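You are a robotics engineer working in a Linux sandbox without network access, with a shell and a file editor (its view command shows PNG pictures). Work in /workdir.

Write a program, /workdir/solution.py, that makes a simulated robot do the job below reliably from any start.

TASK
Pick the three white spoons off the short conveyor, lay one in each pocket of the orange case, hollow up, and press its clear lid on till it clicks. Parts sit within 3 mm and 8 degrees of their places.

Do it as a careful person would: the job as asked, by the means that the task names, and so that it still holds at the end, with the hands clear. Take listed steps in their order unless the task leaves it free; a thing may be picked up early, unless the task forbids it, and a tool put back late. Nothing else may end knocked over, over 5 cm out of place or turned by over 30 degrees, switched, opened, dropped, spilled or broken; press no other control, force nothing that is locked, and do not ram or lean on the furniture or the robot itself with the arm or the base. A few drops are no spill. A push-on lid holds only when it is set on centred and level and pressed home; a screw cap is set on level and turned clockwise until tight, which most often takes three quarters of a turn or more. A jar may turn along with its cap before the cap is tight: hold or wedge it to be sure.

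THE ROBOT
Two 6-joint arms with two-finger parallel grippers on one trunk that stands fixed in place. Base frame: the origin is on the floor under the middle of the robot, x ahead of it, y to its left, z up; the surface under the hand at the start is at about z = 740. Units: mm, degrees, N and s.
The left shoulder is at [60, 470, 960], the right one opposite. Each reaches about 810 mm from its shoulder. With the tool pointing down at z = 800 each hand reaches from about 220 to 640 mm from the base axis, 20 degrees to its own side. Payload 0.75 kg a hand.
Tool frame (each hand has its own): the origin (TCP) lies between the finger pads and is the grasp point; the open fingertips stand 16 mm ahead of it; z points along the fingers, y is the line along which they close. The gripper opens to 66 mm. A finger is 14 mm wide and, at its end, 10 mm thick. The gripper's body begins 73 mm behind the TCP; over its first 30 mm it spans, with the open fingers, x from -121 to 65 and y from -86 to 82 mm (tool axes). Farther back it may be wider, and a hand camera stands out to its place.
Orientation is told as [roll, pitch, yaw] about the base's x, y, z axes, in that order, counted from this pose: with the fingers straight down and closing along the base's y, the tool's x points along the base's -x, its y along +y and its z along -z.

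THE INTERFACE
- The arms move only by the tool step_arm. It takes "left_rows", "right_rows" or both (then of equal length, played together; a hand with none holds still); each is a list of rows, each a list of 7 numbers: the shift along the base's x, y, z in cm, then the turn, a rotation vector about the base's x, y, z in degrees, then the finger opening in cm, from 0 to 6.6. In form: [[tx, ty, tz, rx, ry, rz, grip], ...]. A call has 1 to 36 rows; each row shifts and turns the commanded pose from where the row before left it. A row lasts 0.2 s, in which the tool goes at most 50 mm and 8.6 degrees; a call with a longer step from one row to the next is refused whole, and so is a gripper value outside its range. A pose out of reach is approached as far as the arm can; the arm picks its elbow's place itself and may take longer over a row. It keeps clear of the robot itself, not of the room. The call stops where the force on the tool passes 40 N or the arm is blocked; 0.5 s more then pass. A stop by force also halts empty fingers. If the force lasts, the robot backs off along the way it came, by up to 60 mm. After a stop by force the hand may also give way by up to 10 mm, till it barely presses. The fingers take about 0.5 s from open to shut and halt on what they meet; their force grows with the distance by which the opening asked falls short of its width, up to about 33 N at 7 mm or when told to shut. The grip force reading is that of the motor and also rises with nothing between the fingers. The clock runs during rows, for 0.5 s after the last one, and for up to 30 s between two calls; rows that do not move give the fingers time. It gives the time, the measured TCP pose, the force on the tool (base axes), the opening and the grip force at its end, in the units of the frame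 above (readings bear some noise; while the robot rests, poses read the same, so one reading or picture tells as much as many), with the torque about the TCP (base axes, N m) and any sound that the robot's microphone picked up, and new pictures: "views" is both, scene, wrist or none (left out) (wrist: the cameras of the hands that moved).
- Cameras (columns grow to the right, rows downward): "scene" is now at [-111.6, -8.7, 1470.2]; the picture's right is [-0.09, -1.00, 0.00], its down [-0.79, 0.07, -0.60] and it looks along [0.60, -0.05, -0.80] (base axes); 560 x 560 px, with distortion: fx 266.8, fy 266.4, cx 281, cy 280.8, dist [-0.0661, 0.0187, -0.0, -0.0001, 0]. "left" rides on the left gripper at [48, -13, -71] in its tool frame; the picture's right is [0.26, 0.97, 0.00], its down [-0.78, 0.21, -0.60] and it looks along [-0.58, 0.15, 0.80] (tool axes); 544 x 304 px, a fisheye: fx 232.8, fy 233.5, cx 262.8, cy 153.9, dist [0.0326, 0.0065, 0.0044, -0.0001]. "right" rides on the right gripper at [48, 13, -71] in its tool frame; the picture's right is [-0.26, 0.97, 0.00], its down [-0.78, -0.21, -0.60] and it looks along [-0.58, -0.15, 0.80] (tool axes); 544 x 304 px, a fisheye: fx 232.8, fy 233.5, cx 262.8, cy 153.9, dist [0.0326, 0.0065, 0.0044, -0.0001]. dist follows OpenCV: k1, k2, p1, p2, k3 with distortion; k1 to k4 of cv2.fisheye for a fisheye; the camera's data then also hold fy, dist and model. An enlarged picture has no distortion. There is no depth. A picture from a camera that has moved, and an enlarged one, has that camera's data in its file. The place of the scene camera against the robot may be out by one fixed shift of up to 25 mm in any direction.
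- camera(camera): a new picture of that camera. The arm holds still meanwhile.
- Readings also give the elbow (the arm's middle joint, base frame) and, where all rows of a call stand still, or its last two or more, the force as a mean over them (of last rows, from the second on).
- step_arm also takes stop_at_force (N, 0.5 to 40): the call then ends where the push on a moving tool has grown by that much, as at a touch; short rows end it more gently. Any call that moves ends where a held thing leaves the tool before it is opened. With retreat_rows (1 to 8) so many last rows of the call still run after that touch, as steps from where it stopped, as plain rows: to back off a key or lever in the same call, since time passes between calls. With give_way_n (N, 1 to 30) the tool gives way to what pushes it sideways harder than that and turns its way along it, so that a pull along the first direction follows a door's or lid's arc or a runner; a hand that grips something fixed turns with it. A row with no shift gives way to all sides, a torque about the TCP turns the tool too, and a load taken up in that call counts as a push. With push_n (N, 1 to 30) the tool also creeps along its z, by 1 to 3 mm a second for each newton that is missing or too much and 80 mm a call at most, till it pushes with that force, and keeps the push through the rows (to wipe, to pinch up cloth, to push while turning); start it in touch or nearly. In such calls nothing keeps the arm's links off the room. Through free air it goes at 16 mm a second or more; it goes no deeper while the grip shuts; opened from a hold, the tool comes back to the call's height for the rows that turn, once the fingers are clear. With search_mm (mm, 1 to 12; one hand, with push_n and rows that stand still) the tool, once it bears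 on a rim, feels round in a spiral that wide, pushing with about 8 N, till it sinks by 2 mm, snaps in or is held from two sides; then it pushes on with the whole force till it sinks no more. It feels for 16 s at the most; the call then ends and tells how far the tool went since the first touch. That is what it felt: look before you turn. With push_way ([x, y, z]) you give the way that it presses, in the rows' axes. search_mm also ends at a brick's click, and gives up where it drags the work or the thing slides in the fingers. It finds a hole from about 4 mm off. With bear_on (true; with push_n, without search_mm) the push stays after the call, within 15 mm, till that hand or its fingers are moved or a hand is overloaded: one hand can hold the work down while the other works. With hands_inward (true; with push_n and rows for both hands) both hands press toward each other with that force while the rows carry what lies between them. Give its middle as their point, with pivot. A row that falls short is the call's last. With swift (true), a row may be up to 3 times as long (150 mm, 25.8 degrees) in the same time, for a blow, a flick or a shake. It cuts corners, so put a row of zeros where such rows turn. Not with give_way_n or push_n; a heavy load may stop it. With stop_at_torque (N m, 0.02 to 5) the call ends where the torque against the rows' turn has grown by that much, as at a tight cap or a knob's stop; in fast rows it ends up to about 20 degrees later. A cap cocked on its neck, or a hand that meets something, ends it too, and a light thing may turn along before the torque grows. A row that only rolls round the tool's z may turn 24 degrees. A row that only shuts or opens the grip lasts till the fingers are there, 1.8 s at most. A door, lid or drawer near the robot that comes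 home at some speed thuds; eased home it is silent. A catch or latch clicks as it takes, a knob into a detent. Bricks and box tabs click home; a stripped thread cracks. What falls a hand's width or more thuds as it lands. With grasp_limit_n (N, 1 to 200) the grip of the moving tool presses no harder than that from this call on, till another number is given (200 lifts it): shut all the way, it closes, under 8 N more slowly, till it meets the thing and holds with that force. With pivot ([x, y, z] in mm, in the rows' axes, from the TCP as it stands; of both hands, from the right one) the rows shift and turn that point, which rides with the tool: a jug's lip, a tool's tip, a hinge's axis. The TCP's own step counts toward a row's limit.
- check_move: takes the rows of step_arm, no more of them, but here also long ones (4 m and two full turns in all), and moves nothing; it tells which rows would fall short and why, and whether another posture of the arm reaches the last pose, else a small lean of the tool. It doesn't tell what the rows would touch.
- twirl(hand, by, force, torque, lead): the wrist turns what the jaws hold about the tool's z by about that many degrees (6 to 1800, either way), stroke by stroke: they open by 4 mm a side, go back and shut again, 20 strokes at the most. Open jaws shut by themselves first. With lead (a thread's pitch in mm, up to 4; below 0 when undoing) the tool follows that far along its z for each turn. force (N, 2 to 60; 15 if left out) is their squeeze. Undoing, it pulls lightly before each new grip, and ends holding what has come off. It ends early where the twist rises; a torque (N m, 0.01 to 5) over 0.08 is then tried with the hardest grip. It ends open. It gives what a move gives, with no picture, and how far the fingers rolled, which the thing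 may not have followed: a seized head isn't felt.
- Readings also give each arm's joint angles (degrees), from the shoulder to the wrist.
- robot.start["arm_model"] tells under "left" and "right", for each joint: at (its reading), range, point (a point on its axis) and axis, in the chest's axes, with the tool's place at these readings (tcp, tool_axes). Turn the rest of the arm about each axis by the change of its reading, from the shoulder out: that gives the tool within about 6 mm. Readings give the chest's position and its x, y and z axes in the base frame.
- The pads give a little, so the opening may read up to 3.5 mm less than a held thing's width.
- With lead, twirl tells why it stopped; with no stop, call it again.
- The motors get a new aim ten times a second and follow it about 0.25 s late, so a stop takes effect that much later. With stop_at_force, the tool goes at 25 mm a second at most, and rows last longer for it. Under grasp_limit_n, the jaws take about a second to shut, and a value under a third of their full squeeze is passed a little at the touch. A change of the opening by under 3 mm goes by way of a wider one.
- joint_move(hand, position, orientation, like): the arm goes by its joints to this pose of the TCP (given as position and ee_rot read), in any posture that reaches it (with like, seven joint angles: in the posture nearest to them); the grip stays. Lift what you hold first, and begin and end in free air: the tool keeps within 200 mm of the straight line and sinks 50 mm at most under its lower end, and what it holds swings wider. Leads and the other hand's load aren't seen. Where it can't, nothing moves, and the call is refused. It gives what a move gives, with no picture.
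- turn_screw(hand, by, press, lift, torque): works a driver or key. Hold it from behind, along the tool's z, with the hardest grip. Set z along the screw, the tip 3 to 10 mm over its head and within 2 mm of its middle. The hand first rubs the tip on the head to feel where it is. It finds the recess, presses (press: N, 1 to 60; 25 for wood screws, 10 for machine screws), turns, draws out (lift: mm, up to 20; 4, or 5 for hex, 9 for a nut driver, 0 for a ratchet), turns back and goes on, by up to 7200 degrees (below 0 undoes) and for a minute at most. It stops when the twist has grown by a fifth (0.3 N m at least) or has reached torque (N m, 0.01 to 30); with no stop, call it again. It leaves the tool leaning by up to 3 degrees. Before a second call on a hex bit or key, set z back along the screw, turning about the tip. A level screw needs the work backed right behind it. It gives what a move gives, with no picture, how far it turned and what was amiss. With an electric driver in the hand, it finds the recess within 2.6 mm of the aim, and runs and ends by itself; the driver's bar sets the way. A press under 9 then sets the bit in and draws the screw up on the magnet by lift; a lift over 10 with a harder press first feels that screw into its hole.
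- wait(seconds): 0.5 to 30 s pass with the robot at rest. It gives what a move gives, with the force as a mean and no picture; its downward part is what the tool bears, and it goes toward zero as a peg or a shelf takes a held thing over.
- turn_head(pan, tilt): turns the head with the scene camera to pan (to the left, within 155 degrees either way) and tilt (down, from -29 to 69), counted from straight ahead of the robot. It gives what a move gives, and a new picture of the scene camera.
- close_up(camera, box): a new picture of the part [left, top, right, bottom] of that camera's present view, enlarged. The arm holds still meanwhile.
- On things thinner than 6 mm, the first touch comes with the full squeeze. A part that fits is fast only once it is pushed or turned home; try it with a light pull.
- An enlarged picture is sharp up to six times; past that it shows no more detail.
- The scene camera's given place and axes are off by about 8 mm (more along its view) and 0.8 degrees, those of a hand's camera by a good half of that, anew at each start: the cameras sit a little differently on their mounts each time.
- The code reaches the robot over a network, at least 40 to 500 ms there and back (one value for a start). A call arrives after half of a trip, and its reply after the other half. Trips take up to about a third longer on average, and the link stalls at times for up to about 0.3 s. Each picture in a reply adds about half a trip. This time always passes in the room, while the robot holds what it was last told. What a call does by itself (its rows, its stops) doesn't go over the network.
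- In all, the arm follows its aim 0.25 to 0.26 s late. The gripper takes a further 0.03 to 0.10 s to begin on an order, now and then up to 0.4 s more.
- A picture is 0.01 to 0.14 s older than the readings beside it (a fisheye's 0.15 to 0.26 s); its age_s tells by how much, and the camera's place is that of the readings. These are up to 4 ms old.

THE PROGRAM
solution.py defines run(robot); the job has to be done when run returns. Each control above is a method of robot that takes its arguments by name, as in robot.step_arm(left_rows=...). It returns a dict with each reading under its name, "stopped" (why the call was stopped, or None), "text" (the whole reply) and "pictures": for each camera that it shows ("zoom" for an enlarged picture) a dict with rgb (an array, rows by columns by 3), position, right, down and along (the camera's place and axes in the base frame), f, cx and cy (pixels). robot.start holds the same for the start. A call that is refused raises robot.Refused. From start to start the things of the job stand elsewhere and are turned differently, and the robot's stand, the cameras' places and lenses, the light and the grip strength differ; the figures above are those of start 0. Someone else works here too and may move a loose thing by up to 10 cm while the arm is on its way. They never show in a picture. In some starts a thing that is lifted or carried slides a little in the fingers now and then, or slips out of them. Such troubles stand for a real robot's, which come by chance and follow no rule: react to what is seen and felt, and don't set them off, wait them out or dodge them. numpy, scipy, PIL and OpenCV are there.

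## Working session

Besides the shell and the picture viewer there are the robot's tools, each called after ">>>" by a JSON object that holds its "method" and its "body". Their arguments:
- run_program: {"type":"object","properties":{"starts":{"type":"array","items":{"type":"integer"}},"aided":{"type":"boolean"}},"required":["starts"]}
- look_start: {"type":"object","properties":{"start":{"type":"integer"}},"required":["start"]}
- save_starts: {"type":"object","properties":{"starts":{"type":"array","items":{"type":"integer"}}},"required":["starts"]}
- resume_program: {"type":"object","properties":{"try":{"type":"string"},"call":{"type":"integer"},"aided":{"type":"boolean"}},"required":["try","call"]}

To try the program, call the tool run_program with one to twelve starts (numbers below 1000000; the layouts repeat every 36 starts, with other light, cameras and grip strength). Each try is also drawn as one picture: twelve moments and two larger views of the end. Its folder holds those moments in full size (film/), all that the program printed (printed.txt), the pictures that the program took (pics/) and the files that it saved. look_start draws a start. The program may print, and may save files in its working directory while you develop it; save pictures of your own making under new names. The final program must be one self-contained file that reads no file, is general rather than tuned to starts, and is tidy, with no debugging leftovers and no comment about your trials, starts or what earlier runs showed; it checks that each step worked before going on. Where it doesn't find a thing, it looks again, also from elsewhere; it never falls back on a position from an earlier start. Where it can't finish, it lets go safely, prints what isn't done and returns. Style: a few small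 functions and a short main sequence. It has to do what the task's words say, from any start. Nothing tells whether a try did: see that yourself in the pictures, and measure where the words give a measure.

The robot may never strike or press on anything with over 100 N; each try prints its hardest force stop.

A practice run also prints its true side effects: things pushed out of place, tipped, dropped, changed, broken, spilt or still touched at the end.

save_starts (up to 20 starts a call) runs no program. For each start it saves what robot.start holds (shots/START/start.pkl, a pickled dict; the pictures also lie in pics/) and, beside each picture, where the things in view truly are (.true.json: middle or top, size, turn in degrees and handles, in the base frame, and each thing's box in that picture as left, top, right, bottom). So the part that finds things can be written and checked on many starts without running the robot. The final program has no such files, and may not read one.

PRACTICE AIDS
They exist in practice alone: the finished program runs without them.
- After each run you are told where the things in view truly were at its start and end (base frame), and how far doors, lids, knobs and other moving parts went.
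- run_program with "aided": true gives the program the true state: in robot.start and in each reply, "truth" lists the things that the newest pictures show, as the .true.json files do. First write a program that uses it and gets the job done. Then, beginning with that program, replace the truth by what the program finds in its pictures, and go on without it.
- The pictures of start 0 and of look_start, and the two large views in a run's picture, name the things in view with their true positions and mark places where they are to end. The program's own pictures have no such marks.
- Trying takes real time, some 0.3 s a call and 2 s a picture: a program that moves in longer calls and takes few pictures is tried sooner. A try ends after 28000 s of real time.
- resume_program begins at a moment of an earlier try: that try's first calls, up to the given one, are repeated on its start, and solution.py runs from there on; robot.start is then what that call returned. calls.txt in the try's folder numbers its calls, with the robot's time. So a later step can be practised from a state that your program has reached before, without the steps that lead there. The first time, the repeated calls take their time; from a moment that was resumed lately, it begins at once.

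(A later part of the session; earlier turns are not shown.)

View /workdir/pics/m.png

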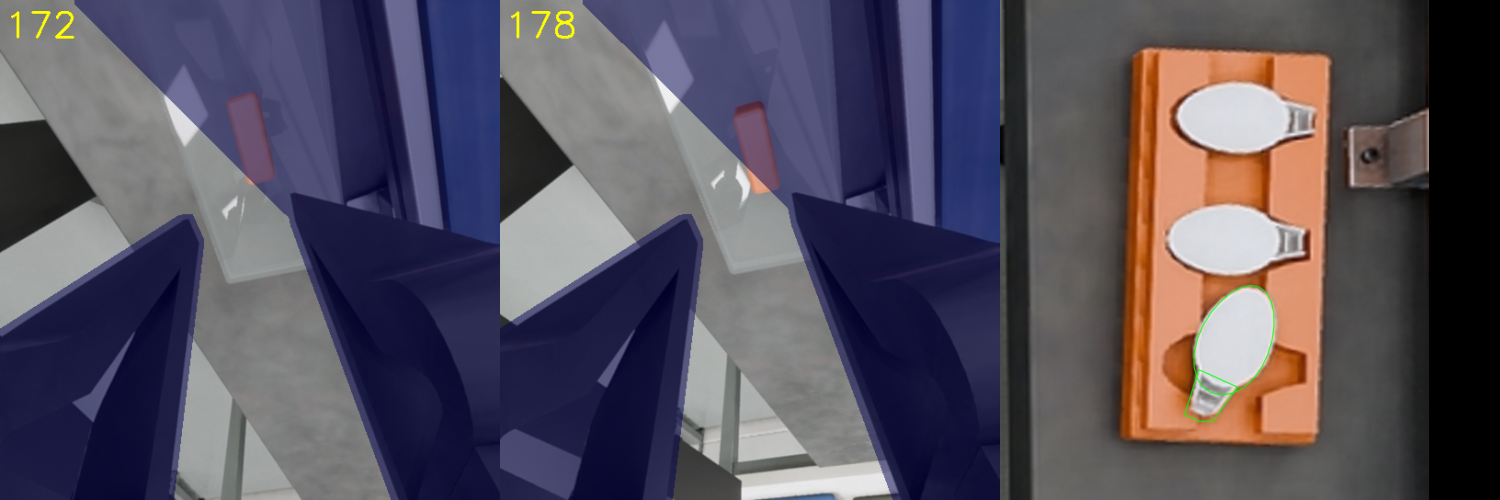

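```bash
cd /workdir; ls dev; wc -l dev/geo.py dev/see.py dev/arm.py dev/world.py dev/job.py; cat dev/build.sh; cat dev/geo.py dev/see.py
```

```text
X.pkl
arm.py
ba1.py
build.sh
c1.py
c2.py
cal.py
calib_data.py
calib_model.py
casefit.py
common.py
core.py
core_old.py
dbg.py
dyn.py
e1.py
e10.py
e11.py
e12.py
e13.py
e14.py
e2.py
e3.py
e4.py
e5.py
e6.py
e7.py
e8.py
e9.py
ed.py
env.py
fingfit.py
fingfit2.py
fingfit3.py
geo.py
j.py
job.py
k1.py
k2.py
k3.py
k4.py
k5.py
k6.py
k7.py
k8.py
k9.py
lg.py
lidfit.py
mont.py
mv.py
old
p1.py
p2.py
p3.py
p4.py
p5.py
ps.py
reach.py
rel.py
rp.py
see.py
sh.py
shapefit.py
spoonfit.py
spy.py
st.py
t1.py
t10.py
t11.py
t12.py
t13.py
t14.py
t15.py
t16.py
t17.py
t18.py
t2.py
t3.py
t4.py
t5.py
t6.py
t7.py
t8.py
t9.py
tops.pkl
vis.py
world.py
   98 dev/geo.py
  221 dev/see.py
  125 dev/arm.py
  219 dev/world.py
  316 dev/job.py
  979 total
cd /workdir; if [ "$1" = final ]; then cat dev/{geo,see,arm,world,job}.py > solution.py; else cat dev/{geo,see,arm,world,job,dbg}.py > solution.py; fi; python3 -c "import runpy;runpy.run_path('solution.py')"; wc -l solution.py
"""Lay the three white spoons from the conveyor in the orange case and press its lid on.

Lengths are in mm, angles in degrees, poses are 4 x 4 matrices in the base frame. A thing's own frame has its
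origin under its middle and x along its length (toward the tip, for a spoon).
"""
from collections import namedtuple
from contextlib import suppress
from itertools import islice, product

import cv2
import numpy as np
from numpy.linalg import inv, norm
from scipy.linalg import eigvalsh
from scipy.ndimage import map_coordinates
from scipy.optimize import least_squares
from scipy.signal import fftconvolve
from scipy.spatial.transform import Rotation

TABLE, BELT, PLATFORM, TRAVEL = 740, 810, 840, 872
POCKET_FLOOR, INSERT_TOP, LID_SEAT, RAIL_GAP = 14, 21, 15, 10
SHOULDER = np.array([60, 470, 960])
JOINT_LOW = np.array([-165, -90, 30, -150, 15, -165])
JOINT_HIGH = np.array([165, 67, 165, 150, 118, 165])
BACKLASH, SOFTNESS = np.array([.2, .62, .14, 0, .04, .14]), .0205


class Setback(Exception):
    """A step did not work out."""


# ---------------------------------------------------------------- poses

def frame(place=(0, 0, 0), turn=(0, 0, 0)):
    pose = np.eye(4)
    pose[:3, :3] = cv2.Rodrigues(np.radians(np.array(turn, float)))[0]
    pose[:3, 3] = place
    return pose


def turned(x=0, y=0, z=0):
    return frame(turn=(x, y, z))


def raised(pose, height):
    return frame((0, 0, height)) @ pose


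def apply(pose, points):
    return np.asarray(points) @ pose[..., :3, :3].swapaxes(-1, -2) + pose[..., None, :3, 3]


def nudge(pose, step):
    """The pose shifted by step[:3] and turned about its own origin by step[3:], in the base's axes."""
    moved = turned(*step[3:]) @ pose
    moved[:3, 3] = pose[:3, 3] + step[:3]
    return moved


def gap(start, end):
    """The nudge that takes one pose to another."""
    turn = Rotation.from_matrix(end[:3, :3] @ start[:3, :3].T).as_rotvec(degrees=True)
    return np.r_[end[:3, 3] - start[:3, 3], turn]


def distance(one, other):
    return norm(one[:3, 3] - other[:3, 3])


def yaw_of(pose):
    return np.degrees(np.arctan2(pose[1, 0], pose[0, 0]))


def lying(pose, height):
    return frame((*pose[:2, 3], height), (0, 0, yaw_of(pose)))


def forward(joints, side):
    pan, lift, bend, roll, pitch, spin = joints
    return (frame(SHOULDER * (1, side, 1), (0, 0, -side * pan)) @ turned(y=lift)
            @ frame((60, 0, 300), (0, bend - 90, 0)) @ frame((300, 0, 0), (-side * roll, 0, 0))
            @ turned(y=pitch) @ turned(x=-side * spin) @ frame((199.5, 0, 0), (0, 90, 0)))


def inverse(tool, side):
    """Joint angles for one tool pose or for a stack of them."""
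    x, y, z = np.moveaxis(tool[..., :3, 3] - 199.5 * tool[..., :3, 2] - SHOULDER * (1, side, 1), -1, 0)
    upper, slant, span = np.hypot(60, 300), np.arctan2(60, 300), np.sqrt(x * x + y * y + z * z)
    pan = np.arctan2(y, x)
    lift = np.arccos(z / span) - np.arccos(np.clip((60 ** 2 + span ** 2) / (2 * upper * span), -1, 1))
    bend = np.arccos(np.clip((span ** 2 - upper ** 2 - 300 ** 2) / (600 * upper), -1, 1))
    sin, cos = np.sin(lift + bend), np.cos(lift + bend)
    forearm = [(sin * np.cos(pan), sin * np.sin(pan), cos), (-np.sin(pan), np.cos(pan), 0 * pan),
               (-cos * np.cos(pan), -cos * np.sin(pan), sin)]
    a, b, c = (np.einsum("i...,...ij->j...", np.array(axis), tool[..., :3, :3]) for axis in forearm)
    return np.degrees(np.stack([-side * pan, lift - slant, bend + slant, -side * np.arctan2(b[2], -c[2]),
                                np.arccos(np.clip(a[2], -1, 1)), -side * np.arctan2(a[1], -a[0])], -1))


# ---------------------------------------------------------------- what the things look like

def warmth(rgb):
    return (rgb[..., 0] - rgb[..., 2]) / (rgb[..., 0] + 40)


def largest_patch(mask):
    _, labels = cv2.connectedComponents(np.uint8(mask))
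    return labels == 1 + np.bincount(labels.ravel(), minlength=2)[1:].argmax()


def silhouette(rgb):
    """1 on all that stands before the pale, even wall."""
    grey = cv2.GaussianBlur(rgb.mean(2), (0, 0), 1.5)
    even = (np.hypot(*np.gradient(grey)) < .8) & (grey > .7 * np.percentile(grey, 70))
    wall = largest_patch(cv2.erode(np.uint8(even), np.ones((5, 5))))
    return 1 - cv2.dilate(np.float32(wall), cv2.getStructuringElement(cv2.MORPH_ELLIPSE, (13, 13)))


def box(half_length, half_width, low, high, y=0):
    return np.array(list(product((-half_length, half_length), (y - half_width, y + half_width), (low, high))))


def rounded_box(half_length, half_width, low, high, radius):
    core = box(half_length - radius, half_width - radius, low + radius, high - radius)
    ways = np.array([way for way in product((-1, 0, 1), repeat=3) if any(way)])
    return (core[:, None] + radius * ways / norm(ways, axis=1)[:, None]).reshape(-1, 3)


def insert_face(notch, edge):
    """Top outline of one of the case's two blocks, each with three half pockets."""
    notch, mouth = [(-x, y) for x, y in notch] + notch[::-1], notch[0][1]
    corners = [(-92, edge), (-92, mouth), *((x + k, y) for k in (-60, 0, 60) for x, y in notch), (92, mouth), (92, edge)]
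    return np.c_[corners, np.full(len(corners), INSERT_TOP)]


def spoon_solids():
    t = np.radians(np.arange(0, 360, 15))
    rim = np.c_[6.3 + 27.7 * np.cos(t), 17 * np.sin(t) * (1 - .1 * np.cos(t)), 8 + 0 * t]
    stub = np.array([(-14, 10.2, 8), (-34, 6.1, 8), (-34, 3.8, 0), (-14, 6.6, 1)])
    return [np.r_[rim, rim * (1, .97, .9)], np.r_[stub, stub * (1, -1, 1)]]


def fingers(width, length=47):
    tip = np.array([(7.9, 0, 17.3), (-2.1, 0, 17.3), (7.9, 1.7, 17.3), (-2.1, 1.7, 17.3)])
    root = np.array([(17.1, 4.6, -30), (-19.2, 4.6, -30), (17.1, 22.9, -30), (-19.2, 16.8, -30)])
    finger = np.r_[tip, tip + (root - tip) * length / 47.3] + (0, width / 2, 0)
    return Shape([finger, finger * (1, -1, 1)], silhouette)


# Convex solids give the silhouette, tint is high on the thing, faces are outlined by shadow inside it.
Shape = namedtuple("Shape", "solids tint faces", defaults=[()])
SPOON = Shape(spoon_solids(), lambda rgb: np.sqrt(rgb.min(2) / 255))
HANDLE = Shape([rounded_box(22, 8, 12, 34, 2.8)], lambda rgb: np.clip(2 * warmth(rgb), 0, 1))
LID = Shape([box(95.5, 45.5, 0, 14)], None)
CASE = Shape([box(96.3, 46.3, 2.5, 13), box(92, 12.4, 13, 21, 29.6), box(92, 13.75, 13, 21, -28.25)],
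             lambda rgb: np.clip((warmth(rgb) - .04) / .235, 0, 1),
             [insert_face([(16.2, 17.2), (13.05, 26), (8.6, 32), (3.9, 35.5)], 42),
              insert_face([(13.9, -14.5), (9.55, -25), (7.25, -35.4)], -42)])
POCKETS = np.array([frame((x, 0, POCKET_FLOOR), (0, 0, 90)) for x in (-60, 0, 60)])
SEATS = np.array([frame((0, 0, LID_SEAT), (0, 0, yaw)) for yaw in (0, 180)])


# ---------------------------------------------------------------- finding them in pictures

FAR, NEAR = (18, 12, 8, 5, 3, 3), (6, 4, 4, 3, 2)


class Picture(namedtuple("Picture", "rgb clear pose focal centre")):
    """A pinhole picture; clear is 1 where nothing stands in the way."""

    def pixels(self, points):
        seen = apply(inv(self.pose), points)
        return self.centre + self.focal * seen[:, :2] / np.maximum(seen[:, 2:], 1)

    def point(self, pixel, height):
        way = np.insert(pixel - self.centre, 2, self.focal, -1) @ self.pose[:3, :3].T
        return self.pose[:3, 3] + way * (height - self.pose[2, 3]) / way[..., 2:]

    def outline(self, solid, pose):
        return solid[cv2.convexHull(self.pixels(apply(pose, solid)).astype(np.float32), returnPoints=False)[:, 0]]

    def mask(self, shape, pose):
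        mask = np.zeros(self.clear.shape, np.float32)
        for solid in shape.solids:
            corners = np.clip(self.pixels(apply(pose, self.outline(solid, pose))), -2e4, 2e4)
            cv2.fillConvexPoly(mask, np.round(corners * 16).astype(np.int32), 1, shift=4)
        return mask

    def without(self, shape, pose, margin=4):
        hidden = cv2.dilate(self.mask(shape, pose), np.ones((2 * margin + 1,) * 2))
        return self._replace(clear=self.clear * (1 - hidden))

    def overhead(self, middle, reach, cell):
        """The view turned straight down, at `cell` mm a pixel in the level of `middle`."""
        size = 2 * (np.ones(2) * reach / cell).astype(int) + 1
        top = Picture(None, None, frame(self.pose[:3, 3], (180, 0, 0)), (self.pose[2, 3] - middle[2]) / cell, 0)
        top = top._replace(centre=size // 2 - top.pixels([middle])[0])
        source, target = (np.c_[p.focal * np.eye(3, 2), (*p.centre, 1)] @ p.pose[:3, :3].T for p in (self, top))
        layers = cv2.GaussianBlur(np.dstack([self.rgb, self.clear]), (0, 0), max(.4 * self.focal / top.focal, .3))
        layers = cv2.warpPerspective(layers, target @ inv(source), tuple(size))
        return top._replace(rgb=layers[..., :3], clear=np.float32(layers[..., 3] > .99))


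def camera_pose(data):
    axes = np.array([data["right"], data["down"], data["along"]]).T
    return frame(data["position"], Rotation.from_matrix(axes).as_rotvec(degrees=True))


def white_balance(rgb):
    """Channel gains that make the room, which is mostly grey and white, neutral."""
    lit = rgb[(rgb.min(2) > 60) & (rgb.max(2) < 245)].astype(np.float32)
    return 1 / np.median(lit / lit.mean(1, keepdims=True), axis=0)


def close_up(robot, camera, middle, half, gains):
    size = np.array(robot.start["pictures"][camera]["rgb"].shape[1::-1])
    half = min(half, size.min() / 2 - 1)
    middle = np.clip(middle, half, size - half)
    data = robot.close_up(camera=camera, box=[int(v) for v in (*middle - half, *middle + half)])["pictures"]["zoom"]
    rgb = np.float32(data["rgb"] * gains)
    return Picture(rgb, np.ones_like(rgb[..., 0]), camera_pose(data), data["f"], np.array([data["cx"], data["cy"]]))


def sample(image, pixels, order=1, outside=np.nan):
    return map_coordinates(image, [pixels[..., 1], pixels[..., 0]], order=order, cval=outside)


def edge_points(picture, polygon, pose):
    """Points along a closed polygon and their outward normals in the picture."""
    corners = picture.pixels(apply(pose, polygon))
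    sides = np.roll(corners, -1, 0) - corners
    lengths = norm(sides, axis=1)
    side = np.searchsorted(np.cumsum(lengths), along := np.arange(.01, lengths.sum(), max(5, lengths.sum() / 400)))
    rest = ((np.cumsum(lengths)[side] - along) / lengths[side])[:, None]
    normals = sides[side, ::-1] * (1, -1) / lengths[side, None]
    winding = np.sign(np.sum(corners[:, 0] * sides[:, 1] - corners[:, 1] * sides[:, 0]))
    return polygon[side] * rest + np.roll(polygon, -1, 0)[side] * (1 - rest), normals * winding


def nearest_fall(image, pixels, normals, reach):
    """How far along each normal the image falls most steeply, and how steeply."""
    steps = np.arange(-reach - 1, reach + 1.01, .5)
    values = sample(image, pixels[:, None] + steps[None, :, None] * normals[:, None])
    falls = np.nan_to_num(values[:, :-2] - values[:, 2:])
    best = 1 + np.argmax(falls[:, 1:-1] * (1 - .3 * (steps[2:-2] / reach) ** 2), 1)
    before, peak, after = (falls[np.arange(len(best)), best + k] for k in (-1, 0, 1))
    return steps[best + 1] + np.clip((after - before) / np.maximum(2 * peak - before - after, 1e-6), -1, 1) / 4, peak


def visible_edges(picture, shape, pose, images, reach):
    """The shape's edge points in plain view, their normals, the pixels that match them and the match's strength."""
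    mask, found = picture.mask(shape, pose), []
    polygons = [(picture.outline(solid, pose), 0) for solid in shape.solids] + [(face, 1) for face in shape.faces]
    for polygon, inner in polygons:
        points, normals = edge_points(picture, polygon, pose)
        pixels = picture.pixels(apply(pose, points))
        keep = (sample(mask, pixels + 2 * normals, 0, -1) == inner) & (sample(picture.clear, pixels, 0, 0) > 0)
        points, normals, pixels = points[keep], normals[keep], pixels[keep]
        shifts, falls = nearest_fall(images[inner], pixels, normals, reach)
        found.append((points, normals, pixels + shifts[:, None] * normals, np.clip((falls - .006) / .02, 0, 1)))
    return map(np.concatenate, zip(*found))


def fit(picture, shape, guess, doubt, reaches=FAR):
    """The pose near `guess` that puts the shape's edges on the picture's, and how well: the share of the edges
    that agree, among those of the direction where it is least."""
    images = [cv2.GaussianBlur(image, (0, 0), 1) for image in (shape.tint(picture.rgb), picture.rgb[..., 2] / 255)]
    pose, prior = guess, np.diag(4 / np.square(doubt))
    for reach in reaches:
        points, normals, targets, strength = visible_edges(picture, shape, pose, images, reach)
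        if len(points) < 15:
            return guess, 0

        def misses(trial):
            return ((targets - picture.pixels(apply(trial, points))) * normals).sum(1)

        for narrowing in (2, 3, 4, 5):
            miss = misses(pose)
            slopes = np.array([miss - misses(nudge(pose, step)) for step in np.eye(6) / 100]) * 100
            weighted = slopes * strength / (1 + (miss * narrowing / reach) ** 2) ** 2
            pose = nudge(pose, np.linalg.solve(weighted @ slopes.T + prior, weighted @ miss + prior @ gap(pose, guess)))
    agreeing = normals.T * strength * (abs(miss) < 1.3)
    return pose, eigvalsh(agreeing @ normals, normals.T @ normals + 2 * np.eye(2))[0]


def best_of(fits):
    return max(fits, key=lambda result: result[1], default=(None, 0))


def matches(picture, shape, middle, reach, yaws):
    """Level poses round `middle` where the shape stands out from what is around it, the best first."""
    radius = norm(np.concatenate(shape.solids), axis=1).max() + 14
    cell = radius / 32
    top = picture.overhead(middle, np.add(reach, radius), cell)
    patch = picture.overhead(middle, radius, cell)
    tint = shape.tint(top.rgb)
    layers, scores = np.float32([top.clear, top.clear * tint, top.clear * tint ** 2]), []
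    for yaw in yaws:
        inside = patch.mask(shape, frame(middle, (0, 0, yaw)))
        around = cv2.dilate(inside, np.ones((7, 7))) - inside
        kernels = np.array([part[::-1, ::-1] / part.sum() for part in (inside, around)])
        share, *sums = fftconvolve(layers[:, None], kernels[None], "valid", axes=(2, 3))
        mean, square = sums / np.maximum(share, .01)
        contrast = mean[0] - mean[1]
        noise = np.maximum(square - mean ** 2, 0).sum(0) * 2 + .01
        scores.append(contrast / np.sqrt(contrast ** 2 + noise) * np.clip(share.min(0) / .6, 0, 1))
    best, which = np.max(scores, 0), np.argmax(scores, 0)
    while best.max() > .35:
        row, column = np.unravel_index(best.argmax(), best.shape)
        yield frame(top.point(np.add((column, row), len(inside) // 2), middle[2]), (0, 0, yaws[which[row, column]]))
        cv2.circle(best, (int(column), int(row)), 14, 0, -1)


def locate(picture, shape, middle, reach, doubt, yaws, least, flips=(0,)):
    """The pose of the one such thing within reach of `middle`, or None."""
    guesses = islice(matches(picture, shape, middle, reach, yaws), 2)
    pose, score = best_of(fit(picture, shape, guess @ turned(z=flip), doubt) for guess in guesses for flip in flips)
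    return pose if score > least else None
```

```bash
cd /workdir; cat dev/arm.py dev/world.py
```

```text
# ---------------------------------------------------------------- the arms

def hovering(tool, height=TRAVEL):
    lifted = tool.copy()
    lifted[..., 2, 3] = np.maximum(tool[..., 2, 3], height)
    return lifted


def overlook(tool, height=TRAVEL):
    """The tool drawn back along its fingers to the height, where its camera sees what they point at."""
    backed = tool.copy()
    backed[..., :3, 3] += tool[..., :3, 2] * np.maximum(height - tool[..., 2:3, 3], 0) / tool[..., 2:3, 2]
    return backed


class Arm:
    """One arm. Poses are where the tool truly is: the readings corrected by the joints' offsets."""

    def __init__(self, robot, name):
        self.robot, self.name, self.side = robot, name, 1 if name == "left" else -1
        self.offsets, self.slack, self.opening, self.gains = np.zeros(6), np.zeros(6), 66, np.ones(3)
        self.load = self.taken_from = None
        self.read(robot.start)
        self.given_mount = self.mount = inv(self.reading) @ camera_pose(robot.start["pictures"][name])
        self.home = frame((330, 500 * self.side, 1000), (0, 180, 0))

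    def read(self, reply):
        self.reply, self.width = reply, reply[self.name + "_gripper_width"]
        self.joints = np.delete(reply[self.name + "_joint angles"], 2)
        turn = Rotation.from_euler("xyz", reply[self.name + "_ee_rot"], degrees=True).as_rotvec(degrees=True)
        self.reading = frame(reply[self.name + "_position"], turn) @ turned(y=180)

    def correction(self, joints, offsets):
        return forward(joints + offsets, self.side) @ inv(forward(joints, self.side))

    @property
    def pose(self):
        return self.correction(self.joints, self.offsets) @ self.reading

    def play(self, steps, **options):
        rows = [[*map(float, step / np.array([10, 10, 10, 1, 1, 1])), self.opening / 10] for step in steps]
        for first in range(0, len(rows), 36):
            self.read(self.robot.step_arm(**{self.name + "_rows": rows[first:first + 36]}, **options))
            if self.reply["stopped"]:
                self.slack = np.zeros(6)
                raise Setback(self.reply["stopped"])

    def follow(self, poses):
        """Go through the poses, the first being the present one, and take up the joints' backlash on the way."""
        path = inverse(np.array(poses), self.side) - self.offsets
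        aim, steps = forward(path[0] + self.slack, self.side), []
        for before, joints in zip(path, path[1:]):
            self.slack = np.where(abs(joints - before) > .03, np.sign(joints - before) * BACKLASH, self.slack)
            step = gap(aim, aim := forward(joints + self.slack, self.side))
            parts = int(max(norm(step[:3]) / 32, norm(step[3:]) / 7.5)) + 1
            steps += [step / parts] * parts
        self.play(steps + [np.zeros(6)])

    def move(self, goal, stride=12):
        """A straight move."""
        start = self.pose
        way = gap(start, goal)
        count = int(max(norm(way[:3]) / stride, norm(way[3:]) / 4)) + 1
        self.follow([nudge(start, way * part) for part in np.linspace(0, 1, count + 1)])

    def settle(self, goal, within=(.8, .8, 1, .7, .7, .6), tries=8):
        """Move to the goal and correct until the readings agree with it; ease off if something holds the hand up."""
        pushed = 0
        for _ in range(tries):
            way = gap(self.pose, goal)
            if (abs(way) < within).all():
                return
            self.move(aim := nudge(self.pose, way * np.where(abs(way) < 3, .85, 1)))
            pushed += self.pose[2, 3] - aim[2, 3]
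            if pushed > 8:
                return self.move(raised(self.pose, pushed - 5))

    def travel(self, goal, height=TRAVEL):
        """Rise clear of everything on the table, then swing over to the goal by the joints."""
        if self.pose[2, 3] < height - 12:
            self.move(hovering(self.pose, height))
        start, end = inverse(self.pose, self.side), inverse(goal, self.side)
        count = int(abs(end - start).max() / 6) + 2
        poses = np.array([forward(joints, self.side) for joints in np.linspace(start, end, count)])
        poses[:, 2, 3] = np.linspace(poses[0, 2, 3], poses[-1, 2, 3], count)
        self.follow(poses)

    def park(self):
        self.opening = 66
        if norm(gap(self.pose, self.home)) > 40:
            self.travel(self.home)

    def grip(self, opening, **options):
        self.opening = opening
        self.play(np.zeros((2, 6)), **options)

    def pressing(self, start, force):
        """Where to aim, from a touch at `start`, for the soft joints to press straight down with this force."""
        joints = inverse(start, self.side)
        levers = np.array([forward(joints + step, self.side)[2, 3] - start[2, 3] for step in np.eye(6)])
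        return forward(joints - SOFTNESS * force * levers, self.side)

    def look(self):
        picture = close_up(self.robot, self.name, np.array([263, 152]), 150, self.gains)
        return picture._replace(pose=self.pose @ self.mount).without(fingers(self.width, 72), self.pose, 5)

    def measure_camera(self):
        """Find the hand camera's colour cast and its place on the hand, from two like views of the fingers."""
        self.opening, mounts, doubt = 66, [], (6, 6, 6, .6, .6, .6)
        for yaw in (-30, -45, -15, -55):
            self.travel(frame((380, 330 * self.side, 1050), (0, 0, yaw * self.side)) @ turned(y=132))
            picture, shape = self.look(), fingers(self.width)
            self.gains = self.gains * white_balance(picture.rgb)
            picture = picture._replace(clear=np.ones_like(picture.clear), pose=self.given_mount)
            seen, _ = best_of(fit(picture, shape, frame(picture.pose[:3, 2] * shift), doubt, (24, 16, 10, 6, 3, 3))
                              for shift in (-12, 0, 12))
            seen, score = fit(picture, shape._replace(tint=lambda rgb: -rgb.mean(2) / 255), seen, doubt, NEAR)
            if score > .45:
                self.mount = inv(seen) @ self.given_mount
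                if any(norm(gap(self.mount, other)) < 1.5 for other in mounts):
                    return self.park()
                mounts.append(self.mount)
        raise Setback(f"the {self.name} camera does not show its fingers")


# ---------------------------------------------------------------- the workplace

LEVEL, FLAT = (8, 8, 1, .5, .5, 15), (8, 8, 4, .05, .05, 15)
LOOSE, TILTED, ROUGH = (8, 8, 4, 1.5, 1.5, 15), (8, 8, 2, 8, 8, 15), (20, 20, 20, 1, 1, 15)
HAND = np.array([(68, 25, -60), (65, 50, -75), (30, 86, -73), (-30, 86, -73), (-75, 50, -78), (-121, 45, -88), (-121, 45, -150)])
FINGER = np.array([(x * s, y, z) for s in (-1, 1) for x, y, z in ((7, 0, 16), (7, 10, 16), (12, 15, -7), (18, 22, -30))])
HALF_TURN, FULL_TURN = range(0, 180, 10), range(0, 360, 10)


def is_white(picture, spoon):
    bowl = picture.mask(Shape(SPOON.solids[:1], None), spoon) * picture.clear > 0
    return bowl.any() and np.median(warmth(picture.rgb[bowl])) < .15


class Workplace:
    """Where the conveyor, the case, the lid and the loose white spoons were last seen, and what is done."""

    def __init__(self, robot):
        self.robot, self.arms = robot, [Arm(robot, "left"), Arm(robot, "right")]
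        self.head = robot.turn_head(pan=0, tilt=50)["pictures"]["scene"]
        self.gains, self.head_fix = white_balance(self.head["rgb"]), np.eye(4)
        self.belt = self.conveyor = self.scorched = self.case = self.lid = None
        self.sightings, self.spoons, self.failures, self.filled = [], [], [], set()
        self.closed, self.calibrated, self.setbacks = False, False, 0

    def overview(self):
        """The table from above, joined from two close-ups taken with the arms out of the way."""
        for arm in self.arms:
            arm.park()
        head = Picture(None, None, camera_pose(self.head), self.head["f"], np.array([self.head["cx"], self.head["cy"]]))
        halves = []
        for y in (-250, 250):
            corners = head.pixels(apply(frame((430, y, TABLE)), box(215, 280, 0, 60)))
            picture = close_up(self.robot, "scene", corners.mean(0), np.ptp(corners, axis=0).max() / 2, self.gains)
            halves.append(picture._replace(pose=self.head_fix @ picture.pose).overhead((480, 0, 780), (310, 600), 1))
        right, left = halves
        top = right._replace(rgb=np.where(left.clear[..., None] > 0, left.rgb, right.rgb),
                             clear=np.maximum(left.clear, right.clear))
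        self.find_belt(top)
        return top

    def find_belt(self, top):
        blue, brown = (cv2.morphologyEx(np.uint8(warmth(rgb) * top.clear > .17), cv2.MORPH_OPEN, np.ones((7, 7)))
                       for rgb in (top.rgb[..., ::-1], top.rgb))
        blue = top.point(np.argwhere(largest_patch(blue))[:, ::-1], BELT)
        if len(blue) < 15000:
            raise Setback("the conveyor is not to be seen")
        low, high = np.percentile(blue, (1, 99), axis=0)
        brown = top.point(np.argwhere(brown)[:, ::-1], BELT + 6)
        self.scorched = brown[brown[:, 0] > low[0] - 12]
        self.belt, half = frame((low + high) / 2) @ frame((0, 0, TABLE - BELT)), (high[1] - low[1]) / 2
        rails, motor = box(67, half + 25, 0, BELT - TABLE), box(67, 33, 0, BELT - TABLE + 4, half + 47)
        self.conveyor = Shape([rails, motor], None)

    def overhang(self, pose):
        """How far the case or the lid reaches under the conveyor's near rail."""
        return apply(pose, CASE.solids[0])[:, 0].max() - apply(self.belt, self.conveyor.solids[0])[:, 0].min()

    def relief(self, leaving_out=None):
        """A function that gives the height of the furniture and the things under any points."""
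        def cells(points):
            return np.clip((points[..., :2] + (0, 800)) / 2, 0, (499, 799)).astype(np.int32)

        table, feet, wall = box(235, 600, -1, 0, -150), box(100, 300, 0, 1), box(200, 900, 0, 2000) + (385, 0, 0)
        solids = [apply(self.belt, solid) for solid in (table, feet, wall, *self.conveyor.solids)]
        solids.append(box(192, 800, 0, PLATFORM))
        for shape, pose in ((CASE, self.case), (LID, self.lid), *((SPOON, pose) for pose in self.spoons)):
            if pose is not None and pose is not leaving_out:
                solids += [apply(pose, solid) for solid in shape.solids]
        heights = np.zeros((800, 500), np.float32)
        for solid in sorted(solids, key=lambda solid: solid[:, 2].max()):
            cv2.fillConvexPoly(heights, cv2.convexHull(cells(solid)), float(solid[:, 2].max()))
        heights[tuple(cells(self.scorched).T[::-1])] = BELT + 8
        return lambda points: heights[tuple(np.moveaxis(cells(points), -1, 0)[::-1])]

    def view(self, arm, thing):
        """The hand camera's picture, without the conveyor if that could hide a part of the thing."""
        picture = arm.look()
        return picture.without(self.conveyor, self.belt) if thing[2, 3] < BELT - 20 else picture

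    def find_case(self, picture, doubt=LEVEL):
        beside = picture.without(self.conveyor, self.belt, 0)
        return locate(beside, CASE, (380, 0, TABLE), (170, 470), doubt, HALF_TURN, .28, (0, 180))

    def find_lid(self, picture):
        if self.closed and self.case is not None:
            lid, score = fit(picture, HANDLE, self.case @ SEATS[0], LEVEL, NEAR)
            if score > .35:
                return lid
        beside = picture.without(self.conveyor, self.belt)
        lid = locate(beside, HANDLE, (380, 0, TABLE), (170, 500), LEVEL, HALF_TURN, .55)
        if lid is not None and self.case is not None and self.on_case(lid):
            return locate(beside, HANDLE, lying(lid, TABLE + LID_SEAT)[:3, 3], 30, LEVEL, HALF_TURN, .5)
        return lid

    def find_spoons(self, picture):
        """Note what looks like a white spoon on the belt, the table, the case or the lid."""
        ground = self.relief()
        for guess in islice(matches(picture, SPOON, (self.belt[0, 3] - 60, 0, 780), (230, 520), FULL_TURN), 20):
            pixel = picture.pixels(apply(guess, [(0, 0, 8)]))[0]
            places = [picture.point(pixel, height + 8) - (0, 0, 8) for height in (BELT, TABLE + POCKET_FLOOR, TABLE)]
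            places = [frame(place, (0, 0, yaw_of(guess))) for place in places if place[2] - 2 < ground(place) < PLATFORM]
            if places and is_white(picture, places[0]):
                starts = places[0], places[0] @ frame((10, 0, 0), (0, 0, 180))
                self.sightings += [fit(picture, SPOON, start, TILTED, NEAR) for start in starts]
        self.choose_spoons(.5)

    def choose_spoons(self, least):
        """Take the best sightings outside the filled pockets for the loose spoons."""
        for pose, score in sorted(self.sightings, key=lambda sighting: -sighting[1]):
            known = self.spoons + [self.case @ POCKETS[k] for k in self.filled]
            believed = score > (.3 if self.on_case(pose) else least) and self.failures_at(pose) < 6
            if believed and len(known) < 3 and all(distance(pose, other) > 31 for other in known):
                self.spoons.append(lying(pose, pose[2, 3]))

    def failures_at(self, pose):
        return sum(distance(pose, other) < 12 for other in self.failures)

    def on_case(self, pose):
        return (abs((inv(self.case) @ pose)[:3, 3]) < (105, 55, 40)).all()

    def survey(self):
        top = self.overview()
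        self.sightings, self.spoons, self.case = [], [], self.find_case(top)
        self.lid = self.find_lid(top)
        if self.lid is not None:
            top = top.without(HANDLE, self.lid)
        if self.case is not None and not self.closed:
            self.filled = {k for k in self.filled if is_white(top, self.case @ POCKETS[k])}
            self.find_spoons(top)

    def lacks_something(self):
        return self.case is None or (self.lid is None if len(self.filled) == 3 else not self.spoons)

    def search(self):
        """Look over the table with the hand cameras for what the head camera has missed."""
        for arm in self.arms:
            arm.opening = 0
            for y in (330, 110):
                arm.travel(viewpoints(arm, (self.belt[0, 3] - 40, y * arm.side, 780), self.relief(), 1)[0])
                picture = arm.look()
                self.case = self.find_case(picture, LOOSE) if self.case is None else self.case
                self.lid = self.find_lid(picture) if self.lid is None else self.lid
                if self.case is not None:
                    self.find_spoons(picture)
            arm.park()
        if self.case is not None and not self.spoons:
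            self.choose_spoons(.3)


def strain(arm, tools, ground, opening=66, height=TRAVEL):
    """How awkward each tool pose and the way to it are: infinite if out of reach or too near something."""
    def clearance(side):
        points = apply(tools[room > 0], np.r_[side, side * (1, -1, 1)])
        return (points[..., 2] - ground(points)).min(-1)

    joints = inverse(np.stack([tools, hovering(tools, height), overlook(tools, height)]), arm.side) - arm.offsets
    room = np.minimum(joints - JOINT_LOW, JOINT_HIGH - joints).min((0, -1))
    cost, body = np.full(room.shape, np.inf), clearance(HAND)
    clear = (body > 7) & (clearance(FINGER + (0, opening / 2, 0)) > -2)
    cost[room > 0] = np.where(clear, 2 * np.exp(-room[room > 0] / 4) + 3 * np.exp(-abs(body) / 10), np.inf)
    return cost


def viewpoints(arm, target, ground, count):
    """Tool poses, near the target and well apart, from which the hand camera looks at it."""
    angles = product(range(0, 360, 20), range(180, 105, -10), range(0, 360, 20))
    bearings = np.array([frame(target, (0, 0, a)) @ turned(y=b) @ turned(z=c) for a, b, c in angles])
    for away in range(220, 800, 40):
        tools = bearings @ frame((0, .15 * away, -away)) @ inv(arm.mount)
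        tools = tools[(tools[:, 2, 3] > TRAVEL) & (tools[:, 2, 2] < -.75)]
        tools = tools[strain(arm, tools, ground) < .5]
        if len(tools) > 3 * count:
            wrists, chosen = inverse(tools, arm.side)[:, 3:], [np.argmin(tools[:, 2, 2])]
            while len(chosen) < count:
                chosen.append(norm(wrists[:, None] - wrists[chosen], axis=2).min(1).argmax())
            return tools[sorted(chosen, key=lambda k: wrists[k, 2])]
    raise Setback(f"the {arm.name} camera cannot be brought to bear")


def case_views(place, arm, case):
    """Joint readings, the case as seen from each by the uncorrected arm, and how far off it was."""
    views = []
    for tool in viewpoints(arm, case[:3, 3], place.relief(), 5):
        arm.travel(tool)
        picture = arm.look()
        seen = locate(picture, CASE, case[:3, 3], 80, (20, 20, 15, 4, 4, 8), yaw_of(case) + np.arange(-10, 11, 5), .5)
        if seen is not None:
            views.append((arm, arm.joints, seen, distance(seen, picture.pose)))
    arm.park()
    if len(views) < 3:
        raise Setback(f"the {arm.name} camera does not show the case")
    return views


def calibrate(place):
    """Find both arms' joint offsets and the head camera's true place from views of the case."""
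    for arm in place.arms:
        arm.measure_camera()
    before = place.find_case(place.overview(), ROUGH)
    if before is None:
        raise Setback("the case is not to be seen")
    views = [view for arm in place.arms for view in case_views(place, arm, lying(before, TABLE))]

    def misses(unknown):
        case, offsets = frame((*unknown[:2], TABLE), (0, 0, unknown[2])), dict(zip(place.arms, unknown[3:].reshape(2, 6)))
        gaps = [gap(case, arm.correction(joints, offsets[arm]) @ seen) / (1, 1, 1, .4, .4, .4) * 210 / away
                for arm, joints, seen, away in views]
        return np.r_[np.ravel(gaps), unknown[3:] / np.tile((2, .4, .4, 3, 3, 3), 2)]

    solved = least_squares(misses, np.r_[before[:2, 3], yaw_of(before), np.zeros(12)], loss="soft_l1")
    after = place.find_case(place.overview(), ROUGH)
    if after is None or norm(gap(before, after)) > 12 or np.percentile(abs(solved.fun), 92) > 3:
        raise Setback("the views of the case do not agree")
    for arm, offsets in zip(place.arms, solved.x[3:].reshape(2, 6)):
        arm.offsets = offsets
    place.head_fix, place.calibrated = frame((*solved.x[:2], TABLE), (0, 0, solved.x[2])) @ inv(after), True
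```

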